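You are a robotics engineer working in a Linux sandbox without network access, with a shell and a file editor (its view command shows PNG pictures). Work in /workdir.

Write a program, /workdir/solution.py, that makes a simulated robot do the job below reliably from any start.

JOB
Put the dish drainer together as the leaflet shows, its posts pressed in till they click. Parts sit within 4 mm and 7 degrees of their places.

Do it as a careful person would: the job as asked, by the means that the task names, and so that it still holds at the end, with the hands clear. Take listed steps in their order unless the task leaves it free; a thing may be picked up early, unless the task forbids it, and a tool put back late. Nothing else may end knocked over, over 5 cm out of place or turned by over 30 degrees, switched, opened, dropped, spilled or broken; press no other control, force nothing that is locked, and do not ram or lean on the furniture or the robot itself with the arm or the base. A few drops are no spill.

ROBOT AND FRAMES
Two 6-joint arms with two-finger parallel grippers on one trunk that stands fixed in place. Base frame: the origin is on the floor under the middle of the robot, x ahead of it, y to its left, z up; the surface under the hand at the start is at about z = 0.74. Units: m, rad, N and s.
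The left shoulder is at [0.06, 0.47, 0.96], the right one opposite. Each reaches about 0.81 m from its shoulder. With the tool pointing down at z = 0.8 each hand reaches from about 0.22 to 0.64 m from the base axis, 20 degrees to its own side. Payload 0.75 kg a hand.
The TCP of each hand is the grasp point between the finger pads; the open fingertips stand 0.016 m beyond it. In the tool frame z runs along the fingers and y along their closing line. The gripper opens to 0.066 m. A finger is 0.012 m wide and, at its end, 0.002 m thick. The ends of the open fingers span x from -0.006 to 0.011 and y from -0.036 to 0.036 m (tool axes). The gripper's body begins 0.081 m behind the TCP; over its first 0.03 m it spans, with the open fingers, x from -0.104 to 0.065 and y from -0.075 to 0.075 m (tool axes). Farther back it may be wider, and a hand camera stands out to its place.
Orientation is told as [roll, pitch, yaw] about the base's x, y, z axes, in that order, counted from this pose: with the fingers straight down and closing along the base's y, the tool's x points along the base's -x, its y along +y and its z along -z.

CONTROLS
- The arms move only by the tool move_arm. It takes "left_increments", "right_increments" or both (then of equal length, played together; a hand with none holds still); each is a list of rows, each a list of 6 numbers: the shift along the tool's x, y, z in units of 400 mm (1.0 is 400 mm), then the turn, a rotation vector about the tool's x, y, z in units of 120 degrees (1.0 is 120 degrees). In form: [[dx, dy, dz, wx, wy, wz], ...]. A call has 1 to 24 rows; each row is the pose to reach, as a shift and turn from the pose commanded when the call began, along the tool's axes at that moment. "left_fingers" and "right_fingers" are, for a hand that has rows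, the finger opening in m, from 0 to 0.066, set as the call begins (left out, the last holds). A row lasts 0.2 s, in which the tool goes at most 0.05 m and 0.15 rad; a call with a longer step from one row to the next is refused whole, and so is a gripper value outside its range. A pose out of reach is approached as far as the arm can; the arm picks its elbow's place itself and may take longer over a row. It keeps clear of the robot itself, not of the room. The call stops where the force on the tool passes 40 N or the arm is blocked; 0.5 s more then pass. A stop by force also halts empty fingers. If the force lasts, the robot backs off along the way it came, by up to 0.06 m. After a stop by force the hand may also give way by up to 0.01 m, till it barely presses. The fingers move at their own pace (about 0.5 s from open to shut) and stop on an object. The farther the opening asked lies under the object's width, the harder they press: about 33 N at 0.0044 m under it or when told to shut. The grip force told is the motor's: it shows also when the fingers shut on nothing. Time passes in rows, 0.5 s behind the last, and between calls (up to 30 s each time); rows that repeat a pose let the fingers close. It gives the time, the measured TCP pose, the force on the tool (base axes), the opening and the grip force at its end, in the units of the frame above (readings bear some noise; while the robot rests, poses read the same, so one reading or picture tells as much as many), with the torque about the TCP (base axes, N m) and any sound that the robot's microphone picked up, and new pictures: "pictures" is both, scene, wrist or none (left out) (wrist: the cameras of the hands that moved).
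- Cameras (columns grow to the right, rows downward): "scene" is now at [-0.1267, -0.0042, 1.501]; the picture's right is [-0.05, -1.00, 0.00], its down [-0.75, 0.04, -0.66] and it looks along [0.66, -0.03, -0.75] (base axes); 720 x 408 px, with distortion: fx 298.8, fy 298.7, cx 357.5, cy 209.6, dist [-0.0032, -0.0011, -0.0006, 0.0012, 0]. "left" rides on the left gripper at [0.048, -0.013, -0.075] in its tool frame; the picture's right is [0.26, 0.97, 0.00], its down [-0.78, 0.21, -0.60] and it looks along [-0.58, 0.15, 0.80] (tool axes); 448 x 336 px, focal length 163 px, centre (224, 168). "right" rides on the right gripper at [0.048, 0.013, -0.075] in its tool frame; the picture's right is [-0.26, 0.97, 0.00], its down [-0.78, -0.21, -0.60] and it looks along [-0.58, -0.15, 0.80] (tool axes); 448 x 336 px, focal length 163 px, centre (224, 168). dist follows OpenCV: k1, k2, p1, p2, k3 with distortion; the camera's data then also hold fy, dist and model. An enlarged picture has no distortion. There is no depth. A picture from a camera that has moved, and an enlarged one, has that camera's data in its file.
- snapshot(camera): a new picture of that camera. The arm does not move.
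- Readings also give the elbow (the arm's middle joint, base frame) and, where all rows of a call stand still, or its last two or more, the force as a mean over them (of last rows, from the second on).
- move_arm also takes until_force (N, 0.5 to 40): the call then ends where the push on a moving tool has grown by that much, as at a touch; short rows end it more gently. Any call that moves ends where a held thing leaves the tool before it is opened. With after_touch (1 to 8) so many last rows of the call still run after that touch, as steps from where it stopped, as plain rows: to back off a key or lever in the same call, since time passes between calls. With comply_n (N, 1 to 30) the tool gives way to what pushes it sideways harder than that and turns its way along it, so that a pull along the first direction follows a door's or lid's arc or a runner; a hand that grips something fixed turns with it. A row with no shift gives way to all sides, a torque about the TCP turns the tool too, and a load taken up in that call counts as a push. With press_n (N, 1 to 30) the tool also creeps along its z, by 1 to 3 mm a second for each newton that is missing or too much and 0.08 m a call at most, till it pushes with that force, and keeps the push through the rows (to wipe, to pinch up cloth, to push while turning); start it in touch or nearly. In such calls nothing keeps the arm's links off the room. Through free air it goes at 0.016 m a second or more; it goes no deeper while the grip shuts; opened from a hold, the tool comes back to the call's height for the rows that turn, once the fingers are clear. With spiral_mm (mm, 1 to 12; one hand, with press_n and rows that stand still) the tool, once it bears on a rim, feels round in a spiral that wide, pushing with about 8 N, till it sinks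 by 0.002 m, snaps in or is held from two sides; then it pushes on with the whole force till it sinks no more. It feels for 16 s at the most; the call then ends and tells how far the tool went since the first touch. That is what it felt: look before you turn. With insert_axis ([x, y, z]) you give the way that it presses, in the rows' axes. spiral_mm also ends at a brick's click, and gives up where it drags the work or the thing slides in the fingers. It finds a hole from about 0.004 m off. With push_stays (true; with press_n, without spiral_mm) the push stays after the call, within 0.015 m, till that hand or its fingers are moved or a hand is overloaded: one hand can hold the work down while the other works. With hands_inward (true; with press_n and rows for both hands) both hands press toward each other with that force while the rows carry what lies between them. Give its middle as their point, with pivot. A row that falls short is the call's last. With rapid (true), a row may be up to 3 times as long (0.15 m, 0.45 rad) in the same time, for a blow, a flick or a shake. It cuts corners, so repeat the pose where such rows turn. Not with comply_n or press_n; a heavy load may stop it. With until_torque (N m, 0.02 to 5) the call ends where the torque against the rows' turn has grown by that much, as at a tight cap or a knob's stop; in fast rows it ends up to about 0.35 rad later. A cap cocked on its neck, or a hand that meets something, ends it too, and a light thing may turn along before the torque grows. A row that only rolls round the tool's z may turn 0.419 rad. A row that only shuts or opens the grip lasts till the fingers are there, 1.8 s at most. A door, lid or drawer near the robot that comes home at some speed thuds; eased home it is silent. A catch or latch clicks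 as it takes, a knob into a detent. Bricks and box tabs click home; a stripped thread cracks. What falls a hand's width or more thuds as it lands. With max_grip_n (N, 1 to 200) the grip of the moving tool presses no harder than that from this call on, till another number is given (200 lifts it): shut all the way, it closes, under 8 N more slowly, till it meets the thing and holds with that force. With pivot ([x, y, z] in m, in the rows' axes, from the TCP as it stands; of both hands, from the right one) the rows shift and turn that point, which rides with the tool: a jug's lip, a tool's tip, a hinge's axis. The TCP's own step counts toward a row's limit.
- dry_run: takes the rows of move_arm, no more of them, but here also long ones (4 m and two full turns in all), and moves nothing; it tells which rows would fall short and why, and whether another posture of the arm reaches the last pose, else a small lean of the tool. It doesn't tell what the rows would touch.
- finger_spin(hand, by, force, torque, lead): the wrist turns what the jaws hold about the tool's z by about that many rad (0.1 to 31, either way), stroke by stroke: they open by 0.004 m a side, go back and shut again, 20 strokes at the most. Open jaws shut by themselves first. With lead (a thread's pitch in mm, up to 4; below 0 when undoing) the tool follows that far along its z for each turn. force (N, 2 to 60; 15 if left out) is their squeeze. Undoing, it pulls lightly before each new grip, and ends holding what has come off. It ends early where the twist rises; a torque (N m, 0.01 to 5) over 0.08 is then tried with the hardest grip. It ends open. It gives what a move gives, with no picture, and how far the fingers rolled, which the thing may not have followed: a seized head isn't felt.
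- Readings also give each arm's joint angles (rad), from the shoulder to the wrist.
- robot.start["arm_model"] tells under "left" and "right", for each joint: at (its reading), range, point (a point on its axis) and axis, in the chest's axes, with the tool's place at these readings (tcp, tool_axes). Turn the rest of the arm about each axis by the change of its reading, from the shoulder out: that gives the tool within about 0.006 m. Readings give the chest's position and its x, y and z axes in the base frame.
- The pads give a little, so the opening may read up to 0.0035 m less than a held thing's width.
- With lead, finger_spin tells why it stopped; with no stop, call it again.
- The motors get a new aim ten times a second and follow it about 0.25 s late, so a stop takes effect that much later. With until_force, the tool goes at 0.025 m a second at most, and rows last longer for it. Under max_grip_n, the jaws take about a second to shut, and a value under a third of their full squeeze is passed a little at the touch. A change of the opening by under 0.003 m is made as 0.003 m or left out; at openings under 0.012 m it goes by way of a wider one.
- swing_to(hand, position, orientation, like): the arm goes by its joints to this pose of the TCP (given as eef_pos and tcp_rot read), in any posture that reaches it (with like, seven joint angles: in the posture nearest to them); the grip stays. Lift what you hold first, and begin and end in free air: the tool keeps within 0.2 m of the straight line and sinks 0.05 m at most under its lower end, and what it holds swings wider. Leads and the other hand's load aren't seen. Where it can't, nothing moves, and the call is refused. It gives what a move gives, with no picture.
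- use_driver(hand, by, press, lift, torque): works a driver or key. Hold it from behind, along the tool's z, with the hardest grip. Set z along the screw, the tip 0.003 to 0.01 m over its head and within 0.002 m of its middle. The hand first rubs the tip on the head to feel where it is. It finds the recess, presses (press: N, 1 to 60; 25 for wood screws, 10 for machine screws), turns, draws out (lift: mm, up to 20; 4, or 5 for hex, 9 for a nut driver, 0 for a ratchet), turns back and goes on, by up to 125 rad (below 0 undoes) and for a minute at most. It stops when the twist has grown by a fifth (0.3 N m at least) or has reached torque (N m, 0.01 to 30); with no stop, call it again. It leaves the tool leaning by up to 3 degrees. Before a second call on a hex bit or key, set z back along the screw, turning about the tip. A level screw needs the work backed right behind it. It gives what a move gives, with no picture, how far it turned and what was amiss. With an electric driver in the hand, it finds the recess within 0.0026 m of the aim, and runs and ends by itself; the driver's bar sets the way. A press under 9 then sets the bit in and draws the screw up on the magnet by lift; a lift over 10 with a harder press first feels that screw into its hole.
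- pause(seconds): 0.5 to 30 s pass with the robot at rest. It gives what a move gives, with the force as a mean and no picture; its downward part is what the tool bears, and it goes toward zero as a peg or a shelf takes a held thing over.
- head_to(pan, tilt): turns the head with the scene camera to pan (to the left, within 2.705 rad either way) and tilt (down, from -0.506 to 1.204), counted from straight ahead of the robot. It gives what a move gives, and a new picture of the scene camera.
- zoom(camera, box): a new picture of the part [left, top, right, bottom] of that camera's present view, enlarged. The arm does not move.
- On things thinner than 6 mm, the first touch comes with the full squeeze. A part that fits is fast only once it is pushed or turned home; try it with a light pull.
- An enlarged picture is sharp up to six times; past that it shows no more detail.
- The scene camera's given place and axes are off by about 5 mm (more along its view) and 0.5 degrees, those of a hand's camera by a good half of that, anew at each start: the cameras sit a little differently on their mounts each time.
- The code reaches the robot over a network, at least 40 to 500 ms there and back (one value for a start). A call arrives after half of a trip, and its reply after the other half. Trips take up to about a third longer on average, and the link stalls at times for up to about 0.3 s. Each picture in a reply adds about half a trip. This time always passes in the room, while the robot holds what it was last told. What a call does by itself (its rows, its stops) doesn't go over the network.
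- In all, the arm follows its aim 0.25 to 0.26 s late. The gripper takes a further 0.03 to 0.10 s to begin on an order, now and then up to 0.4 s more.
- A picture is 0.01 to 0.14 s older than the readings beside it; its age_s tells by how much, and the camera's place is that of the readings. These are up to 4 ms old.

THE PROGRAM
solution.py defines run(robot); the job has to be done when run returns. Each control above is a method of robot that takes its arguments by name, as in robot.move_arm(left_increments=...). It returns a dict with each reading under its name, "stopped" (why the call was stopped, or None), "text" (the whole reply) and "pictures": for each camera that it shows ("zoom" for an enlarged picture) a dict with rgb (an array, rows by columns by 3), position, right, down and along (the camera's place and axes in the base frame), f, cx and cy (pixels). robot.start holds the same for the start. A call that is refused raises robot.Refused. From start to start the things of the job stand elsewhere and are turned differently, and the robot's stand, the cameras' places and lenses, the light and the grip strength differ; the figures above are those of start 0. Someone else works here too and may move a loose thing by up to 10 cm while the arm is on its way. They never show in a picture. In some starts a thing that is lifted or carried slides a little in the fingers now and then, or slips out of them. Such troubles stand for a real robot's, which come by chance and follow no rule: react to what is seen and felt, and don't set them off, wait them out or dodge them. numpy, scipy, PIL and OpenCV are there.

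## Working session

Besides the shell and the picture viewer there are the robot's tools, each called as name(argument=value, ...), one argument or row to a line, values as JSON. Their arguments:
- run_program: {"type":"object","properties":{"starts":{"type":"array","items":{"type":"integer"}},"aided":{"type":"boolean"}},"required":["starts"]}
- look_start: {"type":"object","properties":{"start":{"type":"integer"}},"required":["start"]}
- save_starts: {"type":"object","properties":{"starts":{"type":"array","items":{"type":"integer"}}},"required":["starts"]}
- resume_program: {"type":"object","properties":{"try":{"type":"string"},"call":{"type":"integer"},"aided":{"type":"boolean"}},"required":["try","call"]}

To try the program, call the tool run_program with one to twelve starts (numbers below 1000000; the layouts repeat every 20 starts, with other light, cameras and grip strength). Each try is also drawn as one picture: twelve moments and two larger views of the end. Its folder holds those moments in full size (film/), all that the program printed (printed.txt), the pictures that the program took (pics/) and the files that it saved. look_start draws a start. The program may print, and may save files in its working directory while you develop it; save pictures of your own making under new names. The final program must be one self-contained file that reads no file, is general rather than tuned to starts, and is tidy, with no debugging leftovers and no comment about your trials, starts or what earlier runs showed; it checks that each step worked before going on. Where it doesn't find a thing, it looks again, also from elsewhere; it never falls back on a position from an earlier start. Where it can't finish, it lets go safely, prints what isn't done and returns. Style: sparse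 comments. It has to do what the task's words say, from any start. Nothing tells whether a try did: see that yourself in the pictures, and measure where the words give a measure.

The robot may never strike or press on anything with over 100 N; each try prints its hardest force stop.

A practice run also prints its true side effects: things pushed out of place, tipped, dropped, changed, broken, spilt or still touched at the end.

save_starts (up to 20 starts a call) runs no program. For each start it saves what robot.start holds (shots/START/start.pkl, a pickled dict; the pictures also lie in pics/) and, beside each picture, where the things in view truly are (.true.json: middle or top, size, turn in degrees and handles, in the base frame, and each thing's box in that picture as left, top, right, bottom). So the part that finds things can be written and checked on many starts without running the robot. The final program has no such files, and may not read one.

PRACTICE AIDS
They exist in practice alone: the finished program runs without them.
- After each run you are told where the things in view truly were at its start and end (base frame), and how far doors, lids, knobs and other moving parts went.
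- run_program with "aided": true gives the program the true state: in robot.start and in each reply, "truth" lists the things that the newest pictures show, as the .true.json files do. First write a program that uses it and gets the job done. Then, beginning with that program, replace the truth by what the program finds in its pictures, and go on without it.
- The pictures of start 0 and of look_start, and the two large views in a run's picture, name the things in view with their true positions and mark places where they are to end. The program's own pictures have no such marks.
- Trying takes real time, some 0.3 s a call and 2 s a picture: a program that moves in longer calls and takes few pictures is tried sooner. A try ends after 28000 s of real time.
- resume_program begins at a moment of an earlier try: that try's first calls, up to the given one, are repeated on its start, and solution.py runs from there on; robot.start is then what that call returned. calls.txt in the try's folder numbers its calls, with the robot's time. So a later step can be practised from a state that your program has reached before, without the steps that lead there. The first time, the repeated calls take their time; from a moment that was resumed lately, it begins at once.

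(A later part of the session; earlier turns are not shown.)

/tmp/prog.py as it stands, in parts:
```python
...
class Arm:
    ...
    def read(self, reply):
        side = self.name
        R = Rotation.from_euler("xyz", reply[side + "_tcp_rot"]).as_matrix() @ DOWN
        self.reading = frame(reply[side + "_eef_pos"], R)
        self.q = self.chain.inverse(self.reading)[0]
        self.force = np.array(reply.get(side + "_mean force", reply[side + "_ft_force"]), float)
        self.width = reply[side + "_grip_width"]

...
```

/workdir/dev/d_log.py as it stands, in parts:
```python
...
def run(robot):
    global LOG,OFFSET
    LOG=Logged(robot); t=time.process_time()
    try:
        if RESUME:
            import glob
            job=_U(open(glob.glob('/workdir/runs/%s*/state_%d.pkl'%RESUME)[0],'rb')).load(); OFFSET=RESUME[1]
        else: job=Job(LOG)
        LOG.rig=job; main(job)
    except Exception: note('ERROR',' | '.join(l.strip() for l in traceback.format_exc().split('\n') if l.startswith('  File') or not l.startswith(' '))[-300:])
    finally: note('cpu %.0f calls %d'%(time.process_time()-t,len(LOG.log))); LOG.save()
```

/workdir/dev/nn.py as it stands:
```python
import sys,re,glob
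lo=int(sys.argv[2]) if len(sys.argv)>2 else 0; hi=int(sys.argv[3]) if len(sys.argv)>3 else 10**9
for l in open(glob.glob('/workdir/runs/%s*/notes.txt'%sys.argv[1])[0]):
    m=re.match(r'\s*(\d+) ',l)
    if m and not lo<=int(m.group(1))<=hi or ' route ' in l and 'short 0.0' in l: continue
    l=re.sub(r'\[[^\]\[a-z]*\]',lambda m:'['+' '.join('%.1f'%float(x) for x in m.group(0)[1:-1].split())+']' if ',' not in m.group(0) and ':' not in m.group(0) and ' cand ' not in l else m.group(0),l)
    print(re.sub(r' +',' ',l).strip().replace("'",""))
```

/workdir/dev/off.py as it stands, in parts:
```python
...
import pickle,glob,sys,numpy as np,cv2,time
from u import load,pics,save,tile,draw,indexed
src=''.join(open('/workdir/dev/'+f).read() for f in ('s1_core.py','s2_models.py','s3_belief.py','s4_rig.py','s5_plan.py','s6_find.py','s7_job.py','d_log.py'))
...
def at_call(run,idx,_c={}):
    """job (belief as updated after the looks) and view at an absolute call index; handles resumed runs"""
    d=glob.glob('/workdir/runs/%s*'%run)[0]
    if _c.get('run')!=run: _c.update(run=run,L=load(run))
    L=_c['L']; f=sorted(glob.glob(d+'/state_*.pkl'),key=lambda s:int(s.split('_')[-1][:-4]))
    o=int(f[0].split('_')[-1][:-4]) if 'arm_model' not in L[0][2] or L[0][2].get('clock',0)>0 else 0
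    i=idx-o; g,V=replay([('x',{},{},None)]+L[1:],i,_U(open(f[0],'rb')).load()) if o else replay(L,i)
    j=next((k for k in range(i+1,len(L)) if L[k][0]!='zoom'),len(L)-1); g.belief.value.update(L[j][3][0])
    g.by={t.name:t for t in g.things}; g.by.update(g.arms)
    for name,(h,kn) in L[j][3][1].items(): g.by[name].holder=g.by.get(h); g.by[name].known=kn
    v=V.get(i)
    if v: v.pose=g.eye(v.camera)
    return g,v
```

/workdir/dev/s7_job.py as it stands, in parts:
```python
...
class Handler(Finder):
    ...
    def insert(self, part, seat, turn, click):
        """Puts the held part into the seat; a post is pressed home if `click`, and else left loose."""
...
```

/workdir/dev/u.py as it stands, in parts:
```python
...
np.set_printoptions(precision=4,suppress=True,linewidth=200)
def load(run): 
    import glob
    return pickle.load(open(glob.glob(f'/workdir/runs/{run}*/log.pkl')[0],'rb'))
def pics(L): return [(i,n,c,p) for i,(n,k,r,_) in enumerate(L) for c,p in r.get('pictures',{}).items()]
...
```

run_program(
  starts=[0,7,10,1],
)

```text
start 0: the simulator could not run this start; take another

start 7: the simulator could not run this start; take another

start 10: the program ran to its end; ended at 982 s after 616 calls; force stops 0; side effects: none; picture: runs/022_start10/film.png
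truly, at the start (base frame, m): drainer base middle [0.527, 0.012, 0.753], turned -93.0 degrees; plate hoop middle [0.526, 0.426, 0.794], turned -89.0 degrees; plate hoop middle [0.527, 0.39, 0.794], turned -89.0 degrees; plate hoop middle [0.527, 0.354, 0.794], turned -89.0 degrees; plate hoop middle [0.528, 0.318, 0.794], turned -89.0 degrees; plate hoop middle [0.529, 0.282, 0.794], turned -89.0 degrees; plate hoop middle [0.529, 0.246, 0.794], turned -89.0 degrees; teal cutlery cup middle [0.453, -0.419, 0.79], turned 165.0 degrees; cup divider middle [0.503, -0.213, 0.8], turned -92.0 degrees; cup divider middle [0.451, -0.211, 0.8], turned -92.0 degrees; yellow sponge dish middle [0.389, -0.296, 0.761], turned 68.0 degrees; teal glass post middle [0.608, -0.22, 0.807], turned -92.0 degrees; teal glass post middle [0.606, -0.276, 0.807], turned -92.0 degrees; teal glass post middle [0.604, -0.332, 0.807], turned -92.0 degrees; teal glass post middle [0.602, -0.388, 0.807], turned -92.0 degrees; folded teal t-shirt middle [0.505, -0.755, 0.771], turned -89.0 degrees
truly, at the end (base frame, m): drainer base middle [0.527, 0.011, 0.753], turned -93.0 degrees; plate hoop middle [0.503, 0.156, 0.792], turned 87.0 degrees; plate hoop middle [0.501, 0.126, 0.792], turned -93.0 degrees; plate hoop middle [0.499, 0.096, 0.792], turned -93.0 degrees; plate hoop middle [0.498, 0.066, 0.792], turned -93.0 degrees; plate hoop middle [0.496, 0.036, 0.792], turned -93.0 degrees; plate hoop middle [0.495, 0.006, 0.792], turned -93.0 degrees; teal cutlery cup middle [0.488, -0.111, 0.788], turned -93.0 degrees; cup divider middle [0.505, -0.113, 0.802], turned 87.0 degrees; cup divider middle [0.471, -0.111, 0.802], turned -93.0 degrees; yellow sponge dish middle [0.491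, -0.043, 0.761], turned -92.0 degrees; teal glass post middle [0.607, -0.22, 0.807], turned -92.0 degrees; teal glass post middle [0.605, -0.276, 0.807], turned -92.0 degrees; teal glass post middle [0.603, -0.332, 0.807], turned -92.0 degrees; teal glass post middle [0.601, -0.388, 0.807], turned -92.0 degrees; post board middle [0.519, -0.302, 0.754], turned -92.0 degrees
  85 PLACED hoop 1 [ 0.45 -0.13  0.13]
 139 PLACED hoop 2 [ 0.95 -0.18  0.66]
 195 PLACED hoop 3 [1.19 0.02 0.45]
 255 PLACED hoop 4 [0.65 0.04 0.51]
 315 PLACED hoop 5 [0.43 0.1  0.3 ]
 371 PLACED hoop 6 [ 0.47 -0.19  0.47]
 412 PLACED sponge dish [ 1.26 -0.28  0.62]
 451 PLACED cutlery cup [ 0.73 -0.44  0.18]
 523 PLACED divider 2 [0.7  0.17 0.51]
 592 PLACED divider 1 [ 0.49 -0.11  0.3 ]
 592 TROUBLE no hand can bring the post 4 to its place
 598 TROUBLE no hand can bring the post 4 to its place
 601 TROUBLE no hand can bring the post 4 to its place
 604 TROUBLE no hand can bring the post 4 to its place
 607 TROUBLE no hand can bring the post 4 to its place
 610 TROUBLE no hand can bring the post 4 to its place
 613 TROUBLE no hand can bring the post 4 to its place
 616 TROUBLE no hand can bring the post 4 to its place
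 616 ERROR ", line 2054, in run | File "solution.py", line 2034, in main | File "solution.py", line 2002, in assemble | File "solution.py", line 1989, in fill | File "solution.py", line 1950, in advance | File "solution.py", line 1903, in fetch | <run_path>.Trouble: no hand can bring the post 4 to its place | 
 616 cpu 244 calls 617

start 1: the program ran to its end; ended at 1709 s after 902 calls; force stops 0; side effects: none; picture: runs/022_start1/film.png
truly, at the start (base frame, m): drainer base middle [0.423, 0.022, 0.753], turned -88.0 degrees; plate hoop middle [0.42, 0.427, 0.794], turned -92.0 degrees; plate hoop middle [0.419, 0.391, 0.794], turned -92.0 degrees; plate hoop middle [0.418, 0.355, 0.794], turned -92.0 degrees; plate hoop middle [0.416, 0.319, 0.794], turned -92.0 degrees; plate hoop middle [0.415, 0.284, 0.794], turned -92.0 degrees; plate hoop middle [0.414, 0.248, 0.794], turned -92.0 degrees; teal cutlery cup middle [0.347, -0.397, 0.79], turned 109.0 degrees; cup divider middle [0.413, -0.219, 0.8], turned -91.0 degrees; cup divider middle [0.361, -0.218, 0.8], turned -91.0 degrees; yellow sponge dish middle [0.412, -0.304, 0.763], turned -91.0 degrees; teal glass post middle [0.518, -0.223, 0.807], turned -91.0 degrees; teal glass post middle [0.518, -0.279, 0.807], turned -91.0 degrees; teal glass post middle [0.517, -0.335, 0.807], turned -91.0 degrees; teal glass post middle [0.516, -0.391, 0.807], turned -91.0 degrees; hoop board middle [0.417, 0.337, 0.758], turned -92.0 degrees
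truly, at the end (base frame, m): drainer base middle [0.423, 0.022, 0.753], turned -88.0 degrees; plate hoop middle [0.386, 0.164, 0.792], turned 92.0 degrees; plate hoop middle [0.387, 0.134, 0.792], turned 92.0 degrees; plate hoop middle [0.388, 0.104, 0.792], turned 92.0 degrees; plate hoop middle [0.389, 0.074, 0.792], turned 92.0 degrees; plate hoop middle [0.39, 0.044, 0.792], turned 92.0 degrees; plate hoop middle [0.391, 0.014, 0.792], turned 92.0 degrees; teal cutlery cup middle [0.396, -0.103, 0.788], turned 92.0 degrees; cup divider middle [0.413, -0.102, 0.802], turned 92.0 degrees; cup divider middle [0.379, -0.103, 0.802], turned 92.0 degrees; yellow sponge dish middle [0.393, -0.035, 0.761], turned -88.0 degrees; teal glass post middle [0.492, 0.151, 0.806], turned 48.0 degrees; teal glass post middle [0.495, 0.067, 0.806], turned 46.0 degrees; teal glass post middle [0.499, -0.017, 0.806], turned 61.0 degrees; teal glass post middle [0.502, -0.101, 0.806], turned -57.0 degrees; hoop board middle [0.419, 0.337, 0.758], turned -92.0 degrees
  90 PLACED hoop 1 [ 0.77 -0.41  0.95]
 148 PLACED hoop 2 [0.72 0.01 0.27]
 208 PLACED hoop 3 [1.62 0.2  0.63]
 265 PLACED hoop 4 [ 0.58 -0.39  0.58]
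 323 PLACED hoop 5 [ 0.77 -0.73  0.51]
 382 PLACED hoop 6 [ 0.74 -0.6   0.52]
 426 PLACED sponge dish [ 0.77 -0.66  0.41]
 467 PLACED cutlery cup [ 1.1  -1.08  0.5 ]
 529 PLACED divider 2 [0.25 0.68 0.31]
 589 PLACED divider 1 [0.86 0.51 0.13]
 639 PLACED post 1 [0.23 0.98 0.38]
 700 PLACED post 1 [1.39 0.41 0.7 ]
 763 PLACED post 2 [0.31 0.15 0.23]
 824 PLACED post 3 [ 3.09 -1.59  1.14]
 882 PLACED post 4 [0.14 0.16 0.38]
 902 cpu 247 calls 903
```

```bash
cd /workdir; ls runs | tail -4; sed -i "s#glob.glob('/workdir/runs/%s\*/notes.txt'%sys.argv\[1\])#sorted(glob.glob('/workdir/runs/%s*/notes.txt'%sys.argv[1]))#" dev/nn.py; python dev/nn.py 022_start1/ 2>/dev/null | head -1; python - <<'E'
import re
s=open('/workdir/dev/nn.py').read()
s=s.replace("sorted(glob.glob('/workdir/runs/%s*/notes.txt'%sys.argv[1]))[0]","folder(sys.argv[1])+'/notes.txt'").replace("import sys,re,glob","import sys,re,glob\nsys.path.insert(0,'/workdir/dev')\ndef folder(r):\n    a,_,b=r.partition(':'); return sorted(glob.glob('/workdir/runs/%s_start%s'%(a,b or '*')))[0]")
open('/workdir/dev/nn.py','w').write(s)
s=open('/workdir/dev/u.py').read()
s=s.replace("def load(run): ","def folder(r):\n    import glob\n    a,_,b=r.partition(':'); return sorted(glob.glob('/workdir/runs/%s_start%s'%(a,b or '*')))[0]\ndef load(run): ").replace("glob.glob(f'/workdir/runs/{run}*/log.pkl')[0]","folder(run)+'/log.pkl'")
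open('/workdir/dev/u.py','w').write(s)
s=open('/workdir/dev/off.py').read()
s=s.replace("from u import load,","from u import folder,load,").replace("glob.glob('/workdir/runs/%s*'%run)[0]","folder(run)")
open('/workdir/dev/off.py','w').write(s)
s=open('/workdir/dev/d_log.py').read()
s=s.replace("glob.glob('/workdir/runs/%s*/state_%d.pkl'%RESUME)[0]","'/workdir/runs/%s/state_%d.pkl'%RESUME")
open('/workdir/dev/d_log.py','w').write(s)
E
python dev/nn.py 022:1 589 902 | grep -v "draw h\|feed over\|host moved" | cut -c1-150; du -sh runs; df -h . | tail -1
```

```text
022_start0
022_start1
022_start10
022_start7
589 see divider 1 [scene, right] 0 s0.93 n91 x0.9
589 PLACED divider 1 [0.9 0.5 0.1]
589 FETCH post 1 right 2.37 lean 40 [-0.3 0.0 89.0]
592 see post board [scene] 0 s0.53 n252 x0.5
592 see post board [scene] 1 s0.53 n252 x0.5
592 see post 1 [right, scene] 0 s0.90 n94 x0.7
599 grip 12.7 [0.1 -0.4 -1.0] [-0.0 -0.1 0.1]
608 see post board [right, scene] 0 s0.60 n312 x1.3
612 see post board [right, scene] 0 s0.60 n306 x1.1
613 DELIVER post 1 1.62 False
618 see base [right, scene, left] 0 s0.73 n521 x1.9
618 see post 1 [right, scene, left] 0 s0.83 n155 x1.2
618 standing [3.1 35.1 0.5]
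631 see base [right, scene, left] 0 s0.66 n472 x1.4
631 see post 1 [right, scene, left] 0 s0.81 n137 x0.7
631 standing [0.2 8.8 0.1]
639 see post 1 [scene, right] 0 s0.88 n130 x0.8
639 PLACED post 1 [0.2 1.0 0.4]
639 FETCH post 1 left 0.05 lean 10 [3.6 0.0 87.4]
644 see base [scene] 0 s0.64 n334 x0.5
644 see post 1 [left, scene] 0 s0.61 n118 x0.9
644 see post 1 [left, scene] 1 s0.62 n118 x0.3
651 grip 12.7 [-0.4 0.6 -2.5] [-0.2 0.0 -0.2]
659 see base [left, scene] 0 s0.66 n447 x0.6
663 see base [left, scene] 0 s0.68 n464 x0.5
664 DELIVER post 1 0.00 True
668 see base [left, scene, right] 0 s0.67 n482 x1.0
668 see post 1 [left, scene, right] 0 s0.76 n142 x1.2
668 standing [4.1 26.3 1.4]
684 see base [left, scene, right] 0 s0.69 n457 x1.2
684 see post 1 [left, scene, right] 0 s0.81 n125 x0.9
684 standing [1.1 7.5 1.2]
685 sink h 7.0 [0.9 0.9] [1.0 -0.7 -0.6] [-1.4 0.6 0.4]
686 sink h 4.8 [0.3 1.4] [0.8 -0.4 -0.4] [-0.8 -0.4 1.8]
687 sink h 1.5 [0.1 1.3] [0.7 -0.3 -0.3] [-1.0 -0.2 1.5]
688 sink h 1.1 [-0.2 1.7] [0.5 -0.1 -0.2] [-1.4 -0.3 4.5]
688 press [0.0 0.0 0.0] [-1.4 -0.3 4.5] [-0.3 6.9 10.9 -8.8 -8.0 0.9]
689 press [0.3 -0.3 -0.2] [2.3 -2.7 12.5] [-0.2 15.0 16.3 -2.4 -0.9 -1.1]
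690 press [0.4 -0.2 -0.2] [1.2 -1.0 13.4] [0.3 20.9 17.8 2.4 -5.5 -2.7]
691 press [0.7 -0.9 -0.4] [2.2 -1.8 16.9] [0.0 30.3 15.6 1.5 2.6 -3.0]
692 press [0.9 -1.1 -0.5] [1.7 -1.1 18.0] [0.3 36.3 17.8 1.6 0.1 -2.8]
693 TEXT None [heard: snap]
693 press [0.3 0.1 -1.7] [0.0 1.2 23.0] [2.2 43.8 15.4 -1.0 1.6 -0.6]
700 see post 1 [scene, left] 0 s0.58 n125 x1.0
700 see post 1 [scene, left] 1 s0.64 n126 x0.6
700 PLACED post 1 [1.4 0.4 0.7]
700 FETCH post 2 right 0.80 lean 40 [-0.3 0.0 89.0]
706 see post board [scene] 0 s0.53 n261 x1.1
706 see post board [scene] 1 s0.52 n261 x0.4
706 see post 2 [right, scene] 0 s0.89 n115 x0.5
714 grip 12.7 [-0.0 -0.4 -1.7] [-0.1 0.1 0.2]
722 see post board [right, scene] 0 s0.59 n313 x2.0
726 see post board [right, scene] 0 s0.59 n311 x1.5
727 DELIVER post 2 0.07 True
732 see base [right, scene, left] 0 s0.69 n464 x1.0
732 see post 2 [right, scene, left] 0 s0.86 n150 x0.8
732 standing [1.9 34.5 0.9]
747 see base [right, scene, left] 0 s0.61 n406 x1.2
747 see base [right, scene, left] 1 s0.61 n406 x1.2
747 see post 2 [right, scene, left] 0 s0.77 n131 x1.0
747 standing [0.5 6.4 0.5]
748 sink h 5.7 [0.3 0.0] [0.2 0.4 -0.2] [1.3 1.4 1.3]
749 sink h 5.2 [0.6 -0.9] [-0.1 0.4 -0.4] [0.6 -0.1 2.1]
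750 sink h 2.0 [0.7 0.2] [0.2 0.2 -0.0] [-1.7 -1.6 1.2]
751 sink h 1.1 [0.3 0.1] [0.1 0.3 0.1] [-3.1 -3.1 2.7]
752 sink h 1.0 [-0.2 -1.4] [-0.2 0.2 -0.1] [-7.2 -7.5 3.6]
753 sink h 1.0 [-0.4 -1.8] [-0.3 0.2 -0.1] [-2.1 -2.5 4.0]
754 sink h 1.0 [-0.6 -2.3] [-0.4 0.2 -0.0] [-3.7 -3.0 5.0]
754 press [0.0 0.0 0.0] [-3.7 -3.0 5.0] [-2.1 15.6 5.4 -2.4 -6.2 1.0]
755 press [-0.0 0.0 -0.2] [0.1 -0.4 9.8] [-0.1 26.4 18.2 -4.0 7.1 5.6]
756 TEXT None [heard: snap]
756 press [-0.7 -1.0 -1.2] [2.1 1.5 16.2] [-0.1 35.4 26.1 -5.9 9.2 -1.1]
763 see post 2 [scene, right] 0 s0.87 n125 x0.7
763 PLACED post 2 [0.3 0.1 0.2]
763 FETCH post 3 right 0.18 lean 20 [4.2 0.0 86.7]
766 see post board [scene] 0 s0.52 n263 x1.4
766 see post board [scene] 1 s0.52 n262 x0.4
766 see post 3 [right, scene] 0 s0.81 n90 x0.7
773 grip 12.7 [0.2 -0.7 -1.4] [-0.1 -0.1 0.1]
781 see post board [right, scene] 0 s0.58 n321 x1.3
785 see post board [right, scene] 0 s0.63 n321 x1.5
786 DELIVER post 3 0.02 True
791 see base [right, scene, left] 0 s0.64 n418 x0.9
791 see post 3 [right, scene, left] 0 s0.78 n132 x1.2
791 standing [1.2 34.1 0.4]
805 see base [right, scene, left] 0 s0.58 n395 x1.1
805 see base [right, scene, left] 1 s0.58 n402 x1.1
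805 see post 3 [right, scene, left] 0 s0.71 n126 x2.4
805 standing [1.4 7.5 1.4]
806 sink h 7.0 [0.7 -1.1] [-1.2 0.3 0.7] [-3.6 -3.3 -0.1]
807 sink h 5.9 [1.1 -1.2] [-1.0 0.1 0.2] [-5.9 -6.2 0.1]
808 sink h 2.1 [1.4 -0.2] [-0.4 -0.1 0.3] [-5.7 -5.9 -0.1]
809 sink h 0.8 [0.6 -1.0] [-0.1 -0.1 0.3] [-6.8 -6.6 0.0]
810 sink h 0.7 [0.5 -1.1] [-0.1 -0.1 0.2] [-2.7 -2.4 1.4]
811 sink h 0.3 [-0.3 -1.8] [-0.3 0.1 0.1] [-3.0 -2.5 2.1]
812 sink h -0.1 [-2.9 -3.9] [-0.8 0.6 0.1] [2.6 3.0 8.3]
812 press [0.0 0.0 0.0] [2.6 3.0 8.3] [-0.8 4.4 16.5 -6.8 -8.2 -2.3]
813 press [1.4 0.3 -0.0] [-0.3 0.7 9.5] [-0.4 13.4 13.6 -1.5 -2.4 0.7]
814 press [1.1 0.1 -0.2] [3.4 3.8 12.7] [1.2 20.8 22.6 1.5 -2.8 2.1]
815 press [1.6 0.8 -0.4] [3.0 3.0 14.5] [2.0 28.4 20.1 2.6 -1.4 4.3]
816 press [1.8 1.1 -0.5] [-1.2 -1.2 14.8] [2.2 36.5 19.7 2.4 -1.5 5.4]
817 TEXT None [heard: snap]
817 press [0.1 -0.8 -1.9] [1.4 0.8 21.6] [1.7 46.5 24.5 6.2 0.4 3.7]
824 see post 3 [scene, right] 0 s0.70 n75 x1.9
824 PLACED post 3 [3.1 -1.6 1.1]
824 FETCH post 4 right 0.04 lean 10 [3.6 0.0 87.4]
827 see post board [scene] 0 s0.53 n265 x1.6
827 see post board [scene] 1 s0.53 n265 x0.5
827 see post 4 [right, scene] 0 s0.62 n133 x1.0
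827 see post 4 [right, scene] 1 s0.71 n134 x0.4
835 grip 12.7 [-0.3 -0.7 0.3] [0.1 0.1 -0.1]
843 see post board [right, scene] 0 s0.61 n309 x1.8
847 see post board [right, scene] 0 s0.61 n311 x1.8
848 DELIVER post 4 0.00 True
852 see base [right, scene, left] 0 s0.60 n242 x0.9
852 see base [right, scene, left] 1 s0.59 n246 x0.6
852 see post 4 [right, scene, left] 0 s0.86 n128 x1.2
852 standing [2.4 32.4 1.1]
866 see base [right, scene, left] 0 s0.59 n242 x1.1
866 see base [right, scene, left] 1 s0.58 n247 x1.0
866 see post 4 [right, scene, left] 0 s0.78 n115 x1.1
866 standing [0.5 5.3 0.6]
867 sink h 4.9 [0.3 0.0] [-0.3 0.4 0.1] [-3.0 -2.0 0.3]
868 sink h 4.8 [-0.1 -0.7] [-0.5 0.5 0.1] [-4.5 -3.9 1.3]
869 sink h 1.0 [-0.5 -0.6] [-0.4 0.3 0.1] [-5.8 -4.1 0.6]
870 sink h 0.9 [-0.9 -1.0] [-0.4 0.3 0.1] [-7.2 -5.5 2.2]
871 sink h 0.8 [-0.9 -0.7] [-0.2 0.1 -0.0] [-5.2 -3.9 3.3]
872 sink h 0.7 [-1.1 -0.9] [-0.2 0.1 -0.1] [-5.1 -3.5 4.9]
872 press [0.0 0.0 0.0] [-5.1 -3.5 4.9] [1.6 13.9 7.7 -9.2 -14.7 5.1]
873 press [0.2 0.0 -0.2] [0.3 0.7 13.6] [2.9 25.3 18.1 -6.5 2.6 7.0]
874 press [0.1 -0.3 -0.3] [3.7 4.0 16.6] [2.0 33.3 22.4 -1.1 3.3 3.0]
875 TEXT None [heard: snap]
875 press [0.0 -0.2 -1.2] [2.1 0.5 19.9] [2.8 39.6 17.8 1.9 0.9 2.2]
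882 see post 4 [scene, right] 0 s0.56 n116 x0.5
882 see post 4 [scene, right] 1 s0.56 n121 x0.8
882 PLACED post 4 [0.1 0.2 0.4]
886 see base [scene] 0 s0.51 n287 x0.3
886 see base [scene] 1 s0.48 n316 x0.4
887 see hoop board [scene] 0 s0.66 n351 x1.1
888 see post board [scene] 0 s0.53 n267 x1.7
888 see post board [scene] 1 s0.51 n267 x0.5
889 see cutlery cup [scene] 0 s0.84 n281 x0.9
890 see sponge dish [scene] 0 s0.80 n213 x0.4
891 see hoop 1 [scene] 0 s0.73 n125 x1.3
892 see hoop 2 [scene] 0 s0.83 n128 x1.9
893 see hoop 3 [scene] 0 s0.75 n128 x0.5
894 see hoop 4 [scene] 0 s0.67 n126 x1.2
895 see hoop 5 [scene] 0 s0.75 n126 x1.3
896 see hoop 6 [scene] 0 s0.76 n126 x1.0
897 see divider 1 [scene] 0 s0.98 n44 x0.7
898 see divider 2 [scene] 0 s0.99 n42 x0.4
899 see post 1 [scene] 0 s0.90 n64 x0.2
900 see post 2 [scene] 0 s0.76 n62 x0.3
901 see post 3 [scene] 0 s0.83 n65 x0.9
902 see post 4 [scene] 0 s0.84 n62 x0.4
902 cpu 247 calls 903
1.3G	runs
/dev/vda        252G  2.8G   79G   4% /
```

View /workdir/runs/022_start1/film.png

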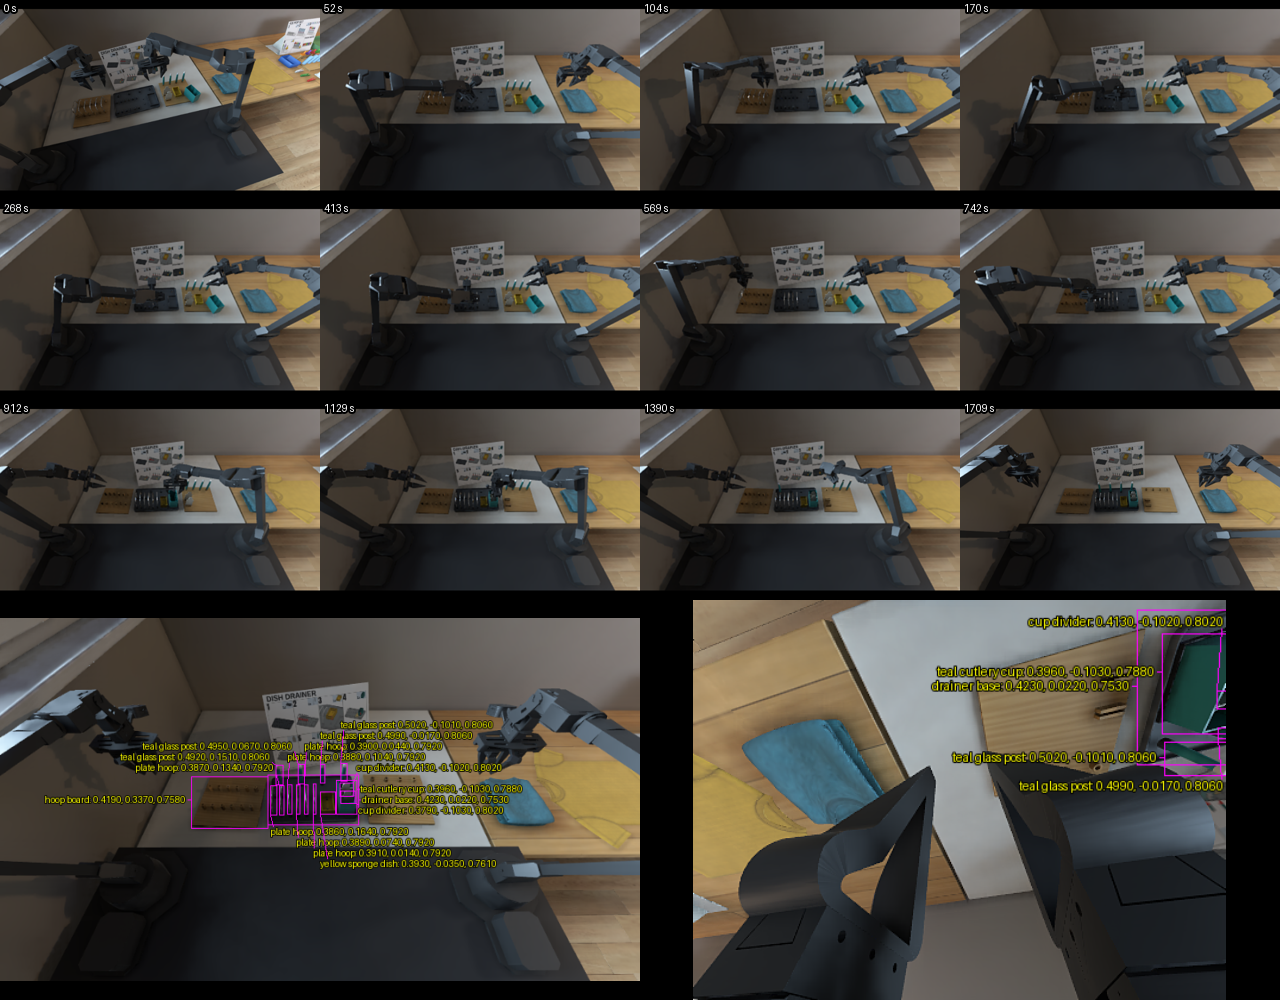

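```bash
cd /workdir; ls; ls dev; wc -l dev/s*.py dev/d_log.py; cat dev/mk.sh; cat dev/ed.py
```

```text
dev
pics
runs
shots
solution.py
start0
a1.py
a10.py
a2.py
a3.py
a4.py
a5.py
a6.py
a7.py
a8.py
a9.py
b1.py
b2.py
b3.py
c1.py
c2.py
c3.py
c4.py
c5.py
c6.py
c7.py
cal1.pkl
d1.py
d2.py
d3.py
d4.py
d_log.py
e1.py
e2.py
e3.py
e4.py
ed.py
h1.py
kin0.py
m0.py
mk.sh
nn.py
off.py
old
r1.py
s1_core.py
s2_models.py
s3_belief.py
s4_rig.py
s5_plan.py
s6_find.py
s7_job.py
t1.py
t2.py
t3.py
t4.py
t5.py
t6.py
t7.py
t8.py
t9.py
u.py
v1.py
v2.py
v3.py
v4.py
w1.py
x1.py
x2.py
x3.py
x4.py
x5.py
x6.py
x_lib.py
  408 dev/s1_core.py
  325 dev/s2_models.py
  215 dev/s3_belief.py
  255 dev/s4_rig.py
  188 dev/s5_plan.py
  144 dev/s6_find.py
  474 dev/s7_job.py
   47 dev/d_log.py
 2056 total
cd /workdir/dev; cat s1_core.py s2_models.py s3_belief.py s4_rig.py s5_plan.py s6_find.py s7_job.py d_log.py $1 > ../solution.py; python -m pyflakes ../solution.py 2>/dev/null | head; python -c "import ast;ast.parse(open('/workdir/solution.py').read())"
def sub(f,a,b):
    f='/workdir/dev/'+f; s=open(f).read(); assert s.count(a)==1,(f,a,s.count(a)); open(f,'w').write(s.replace(a,b))
def between(f,a,b,new):
    f='/workdir/dev/'+f; s=open(f).read(); i=s.index(a); j=s.index(b,i) if b else len(s); open(f,'w').write(s[:i]+new+s[j:])
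```

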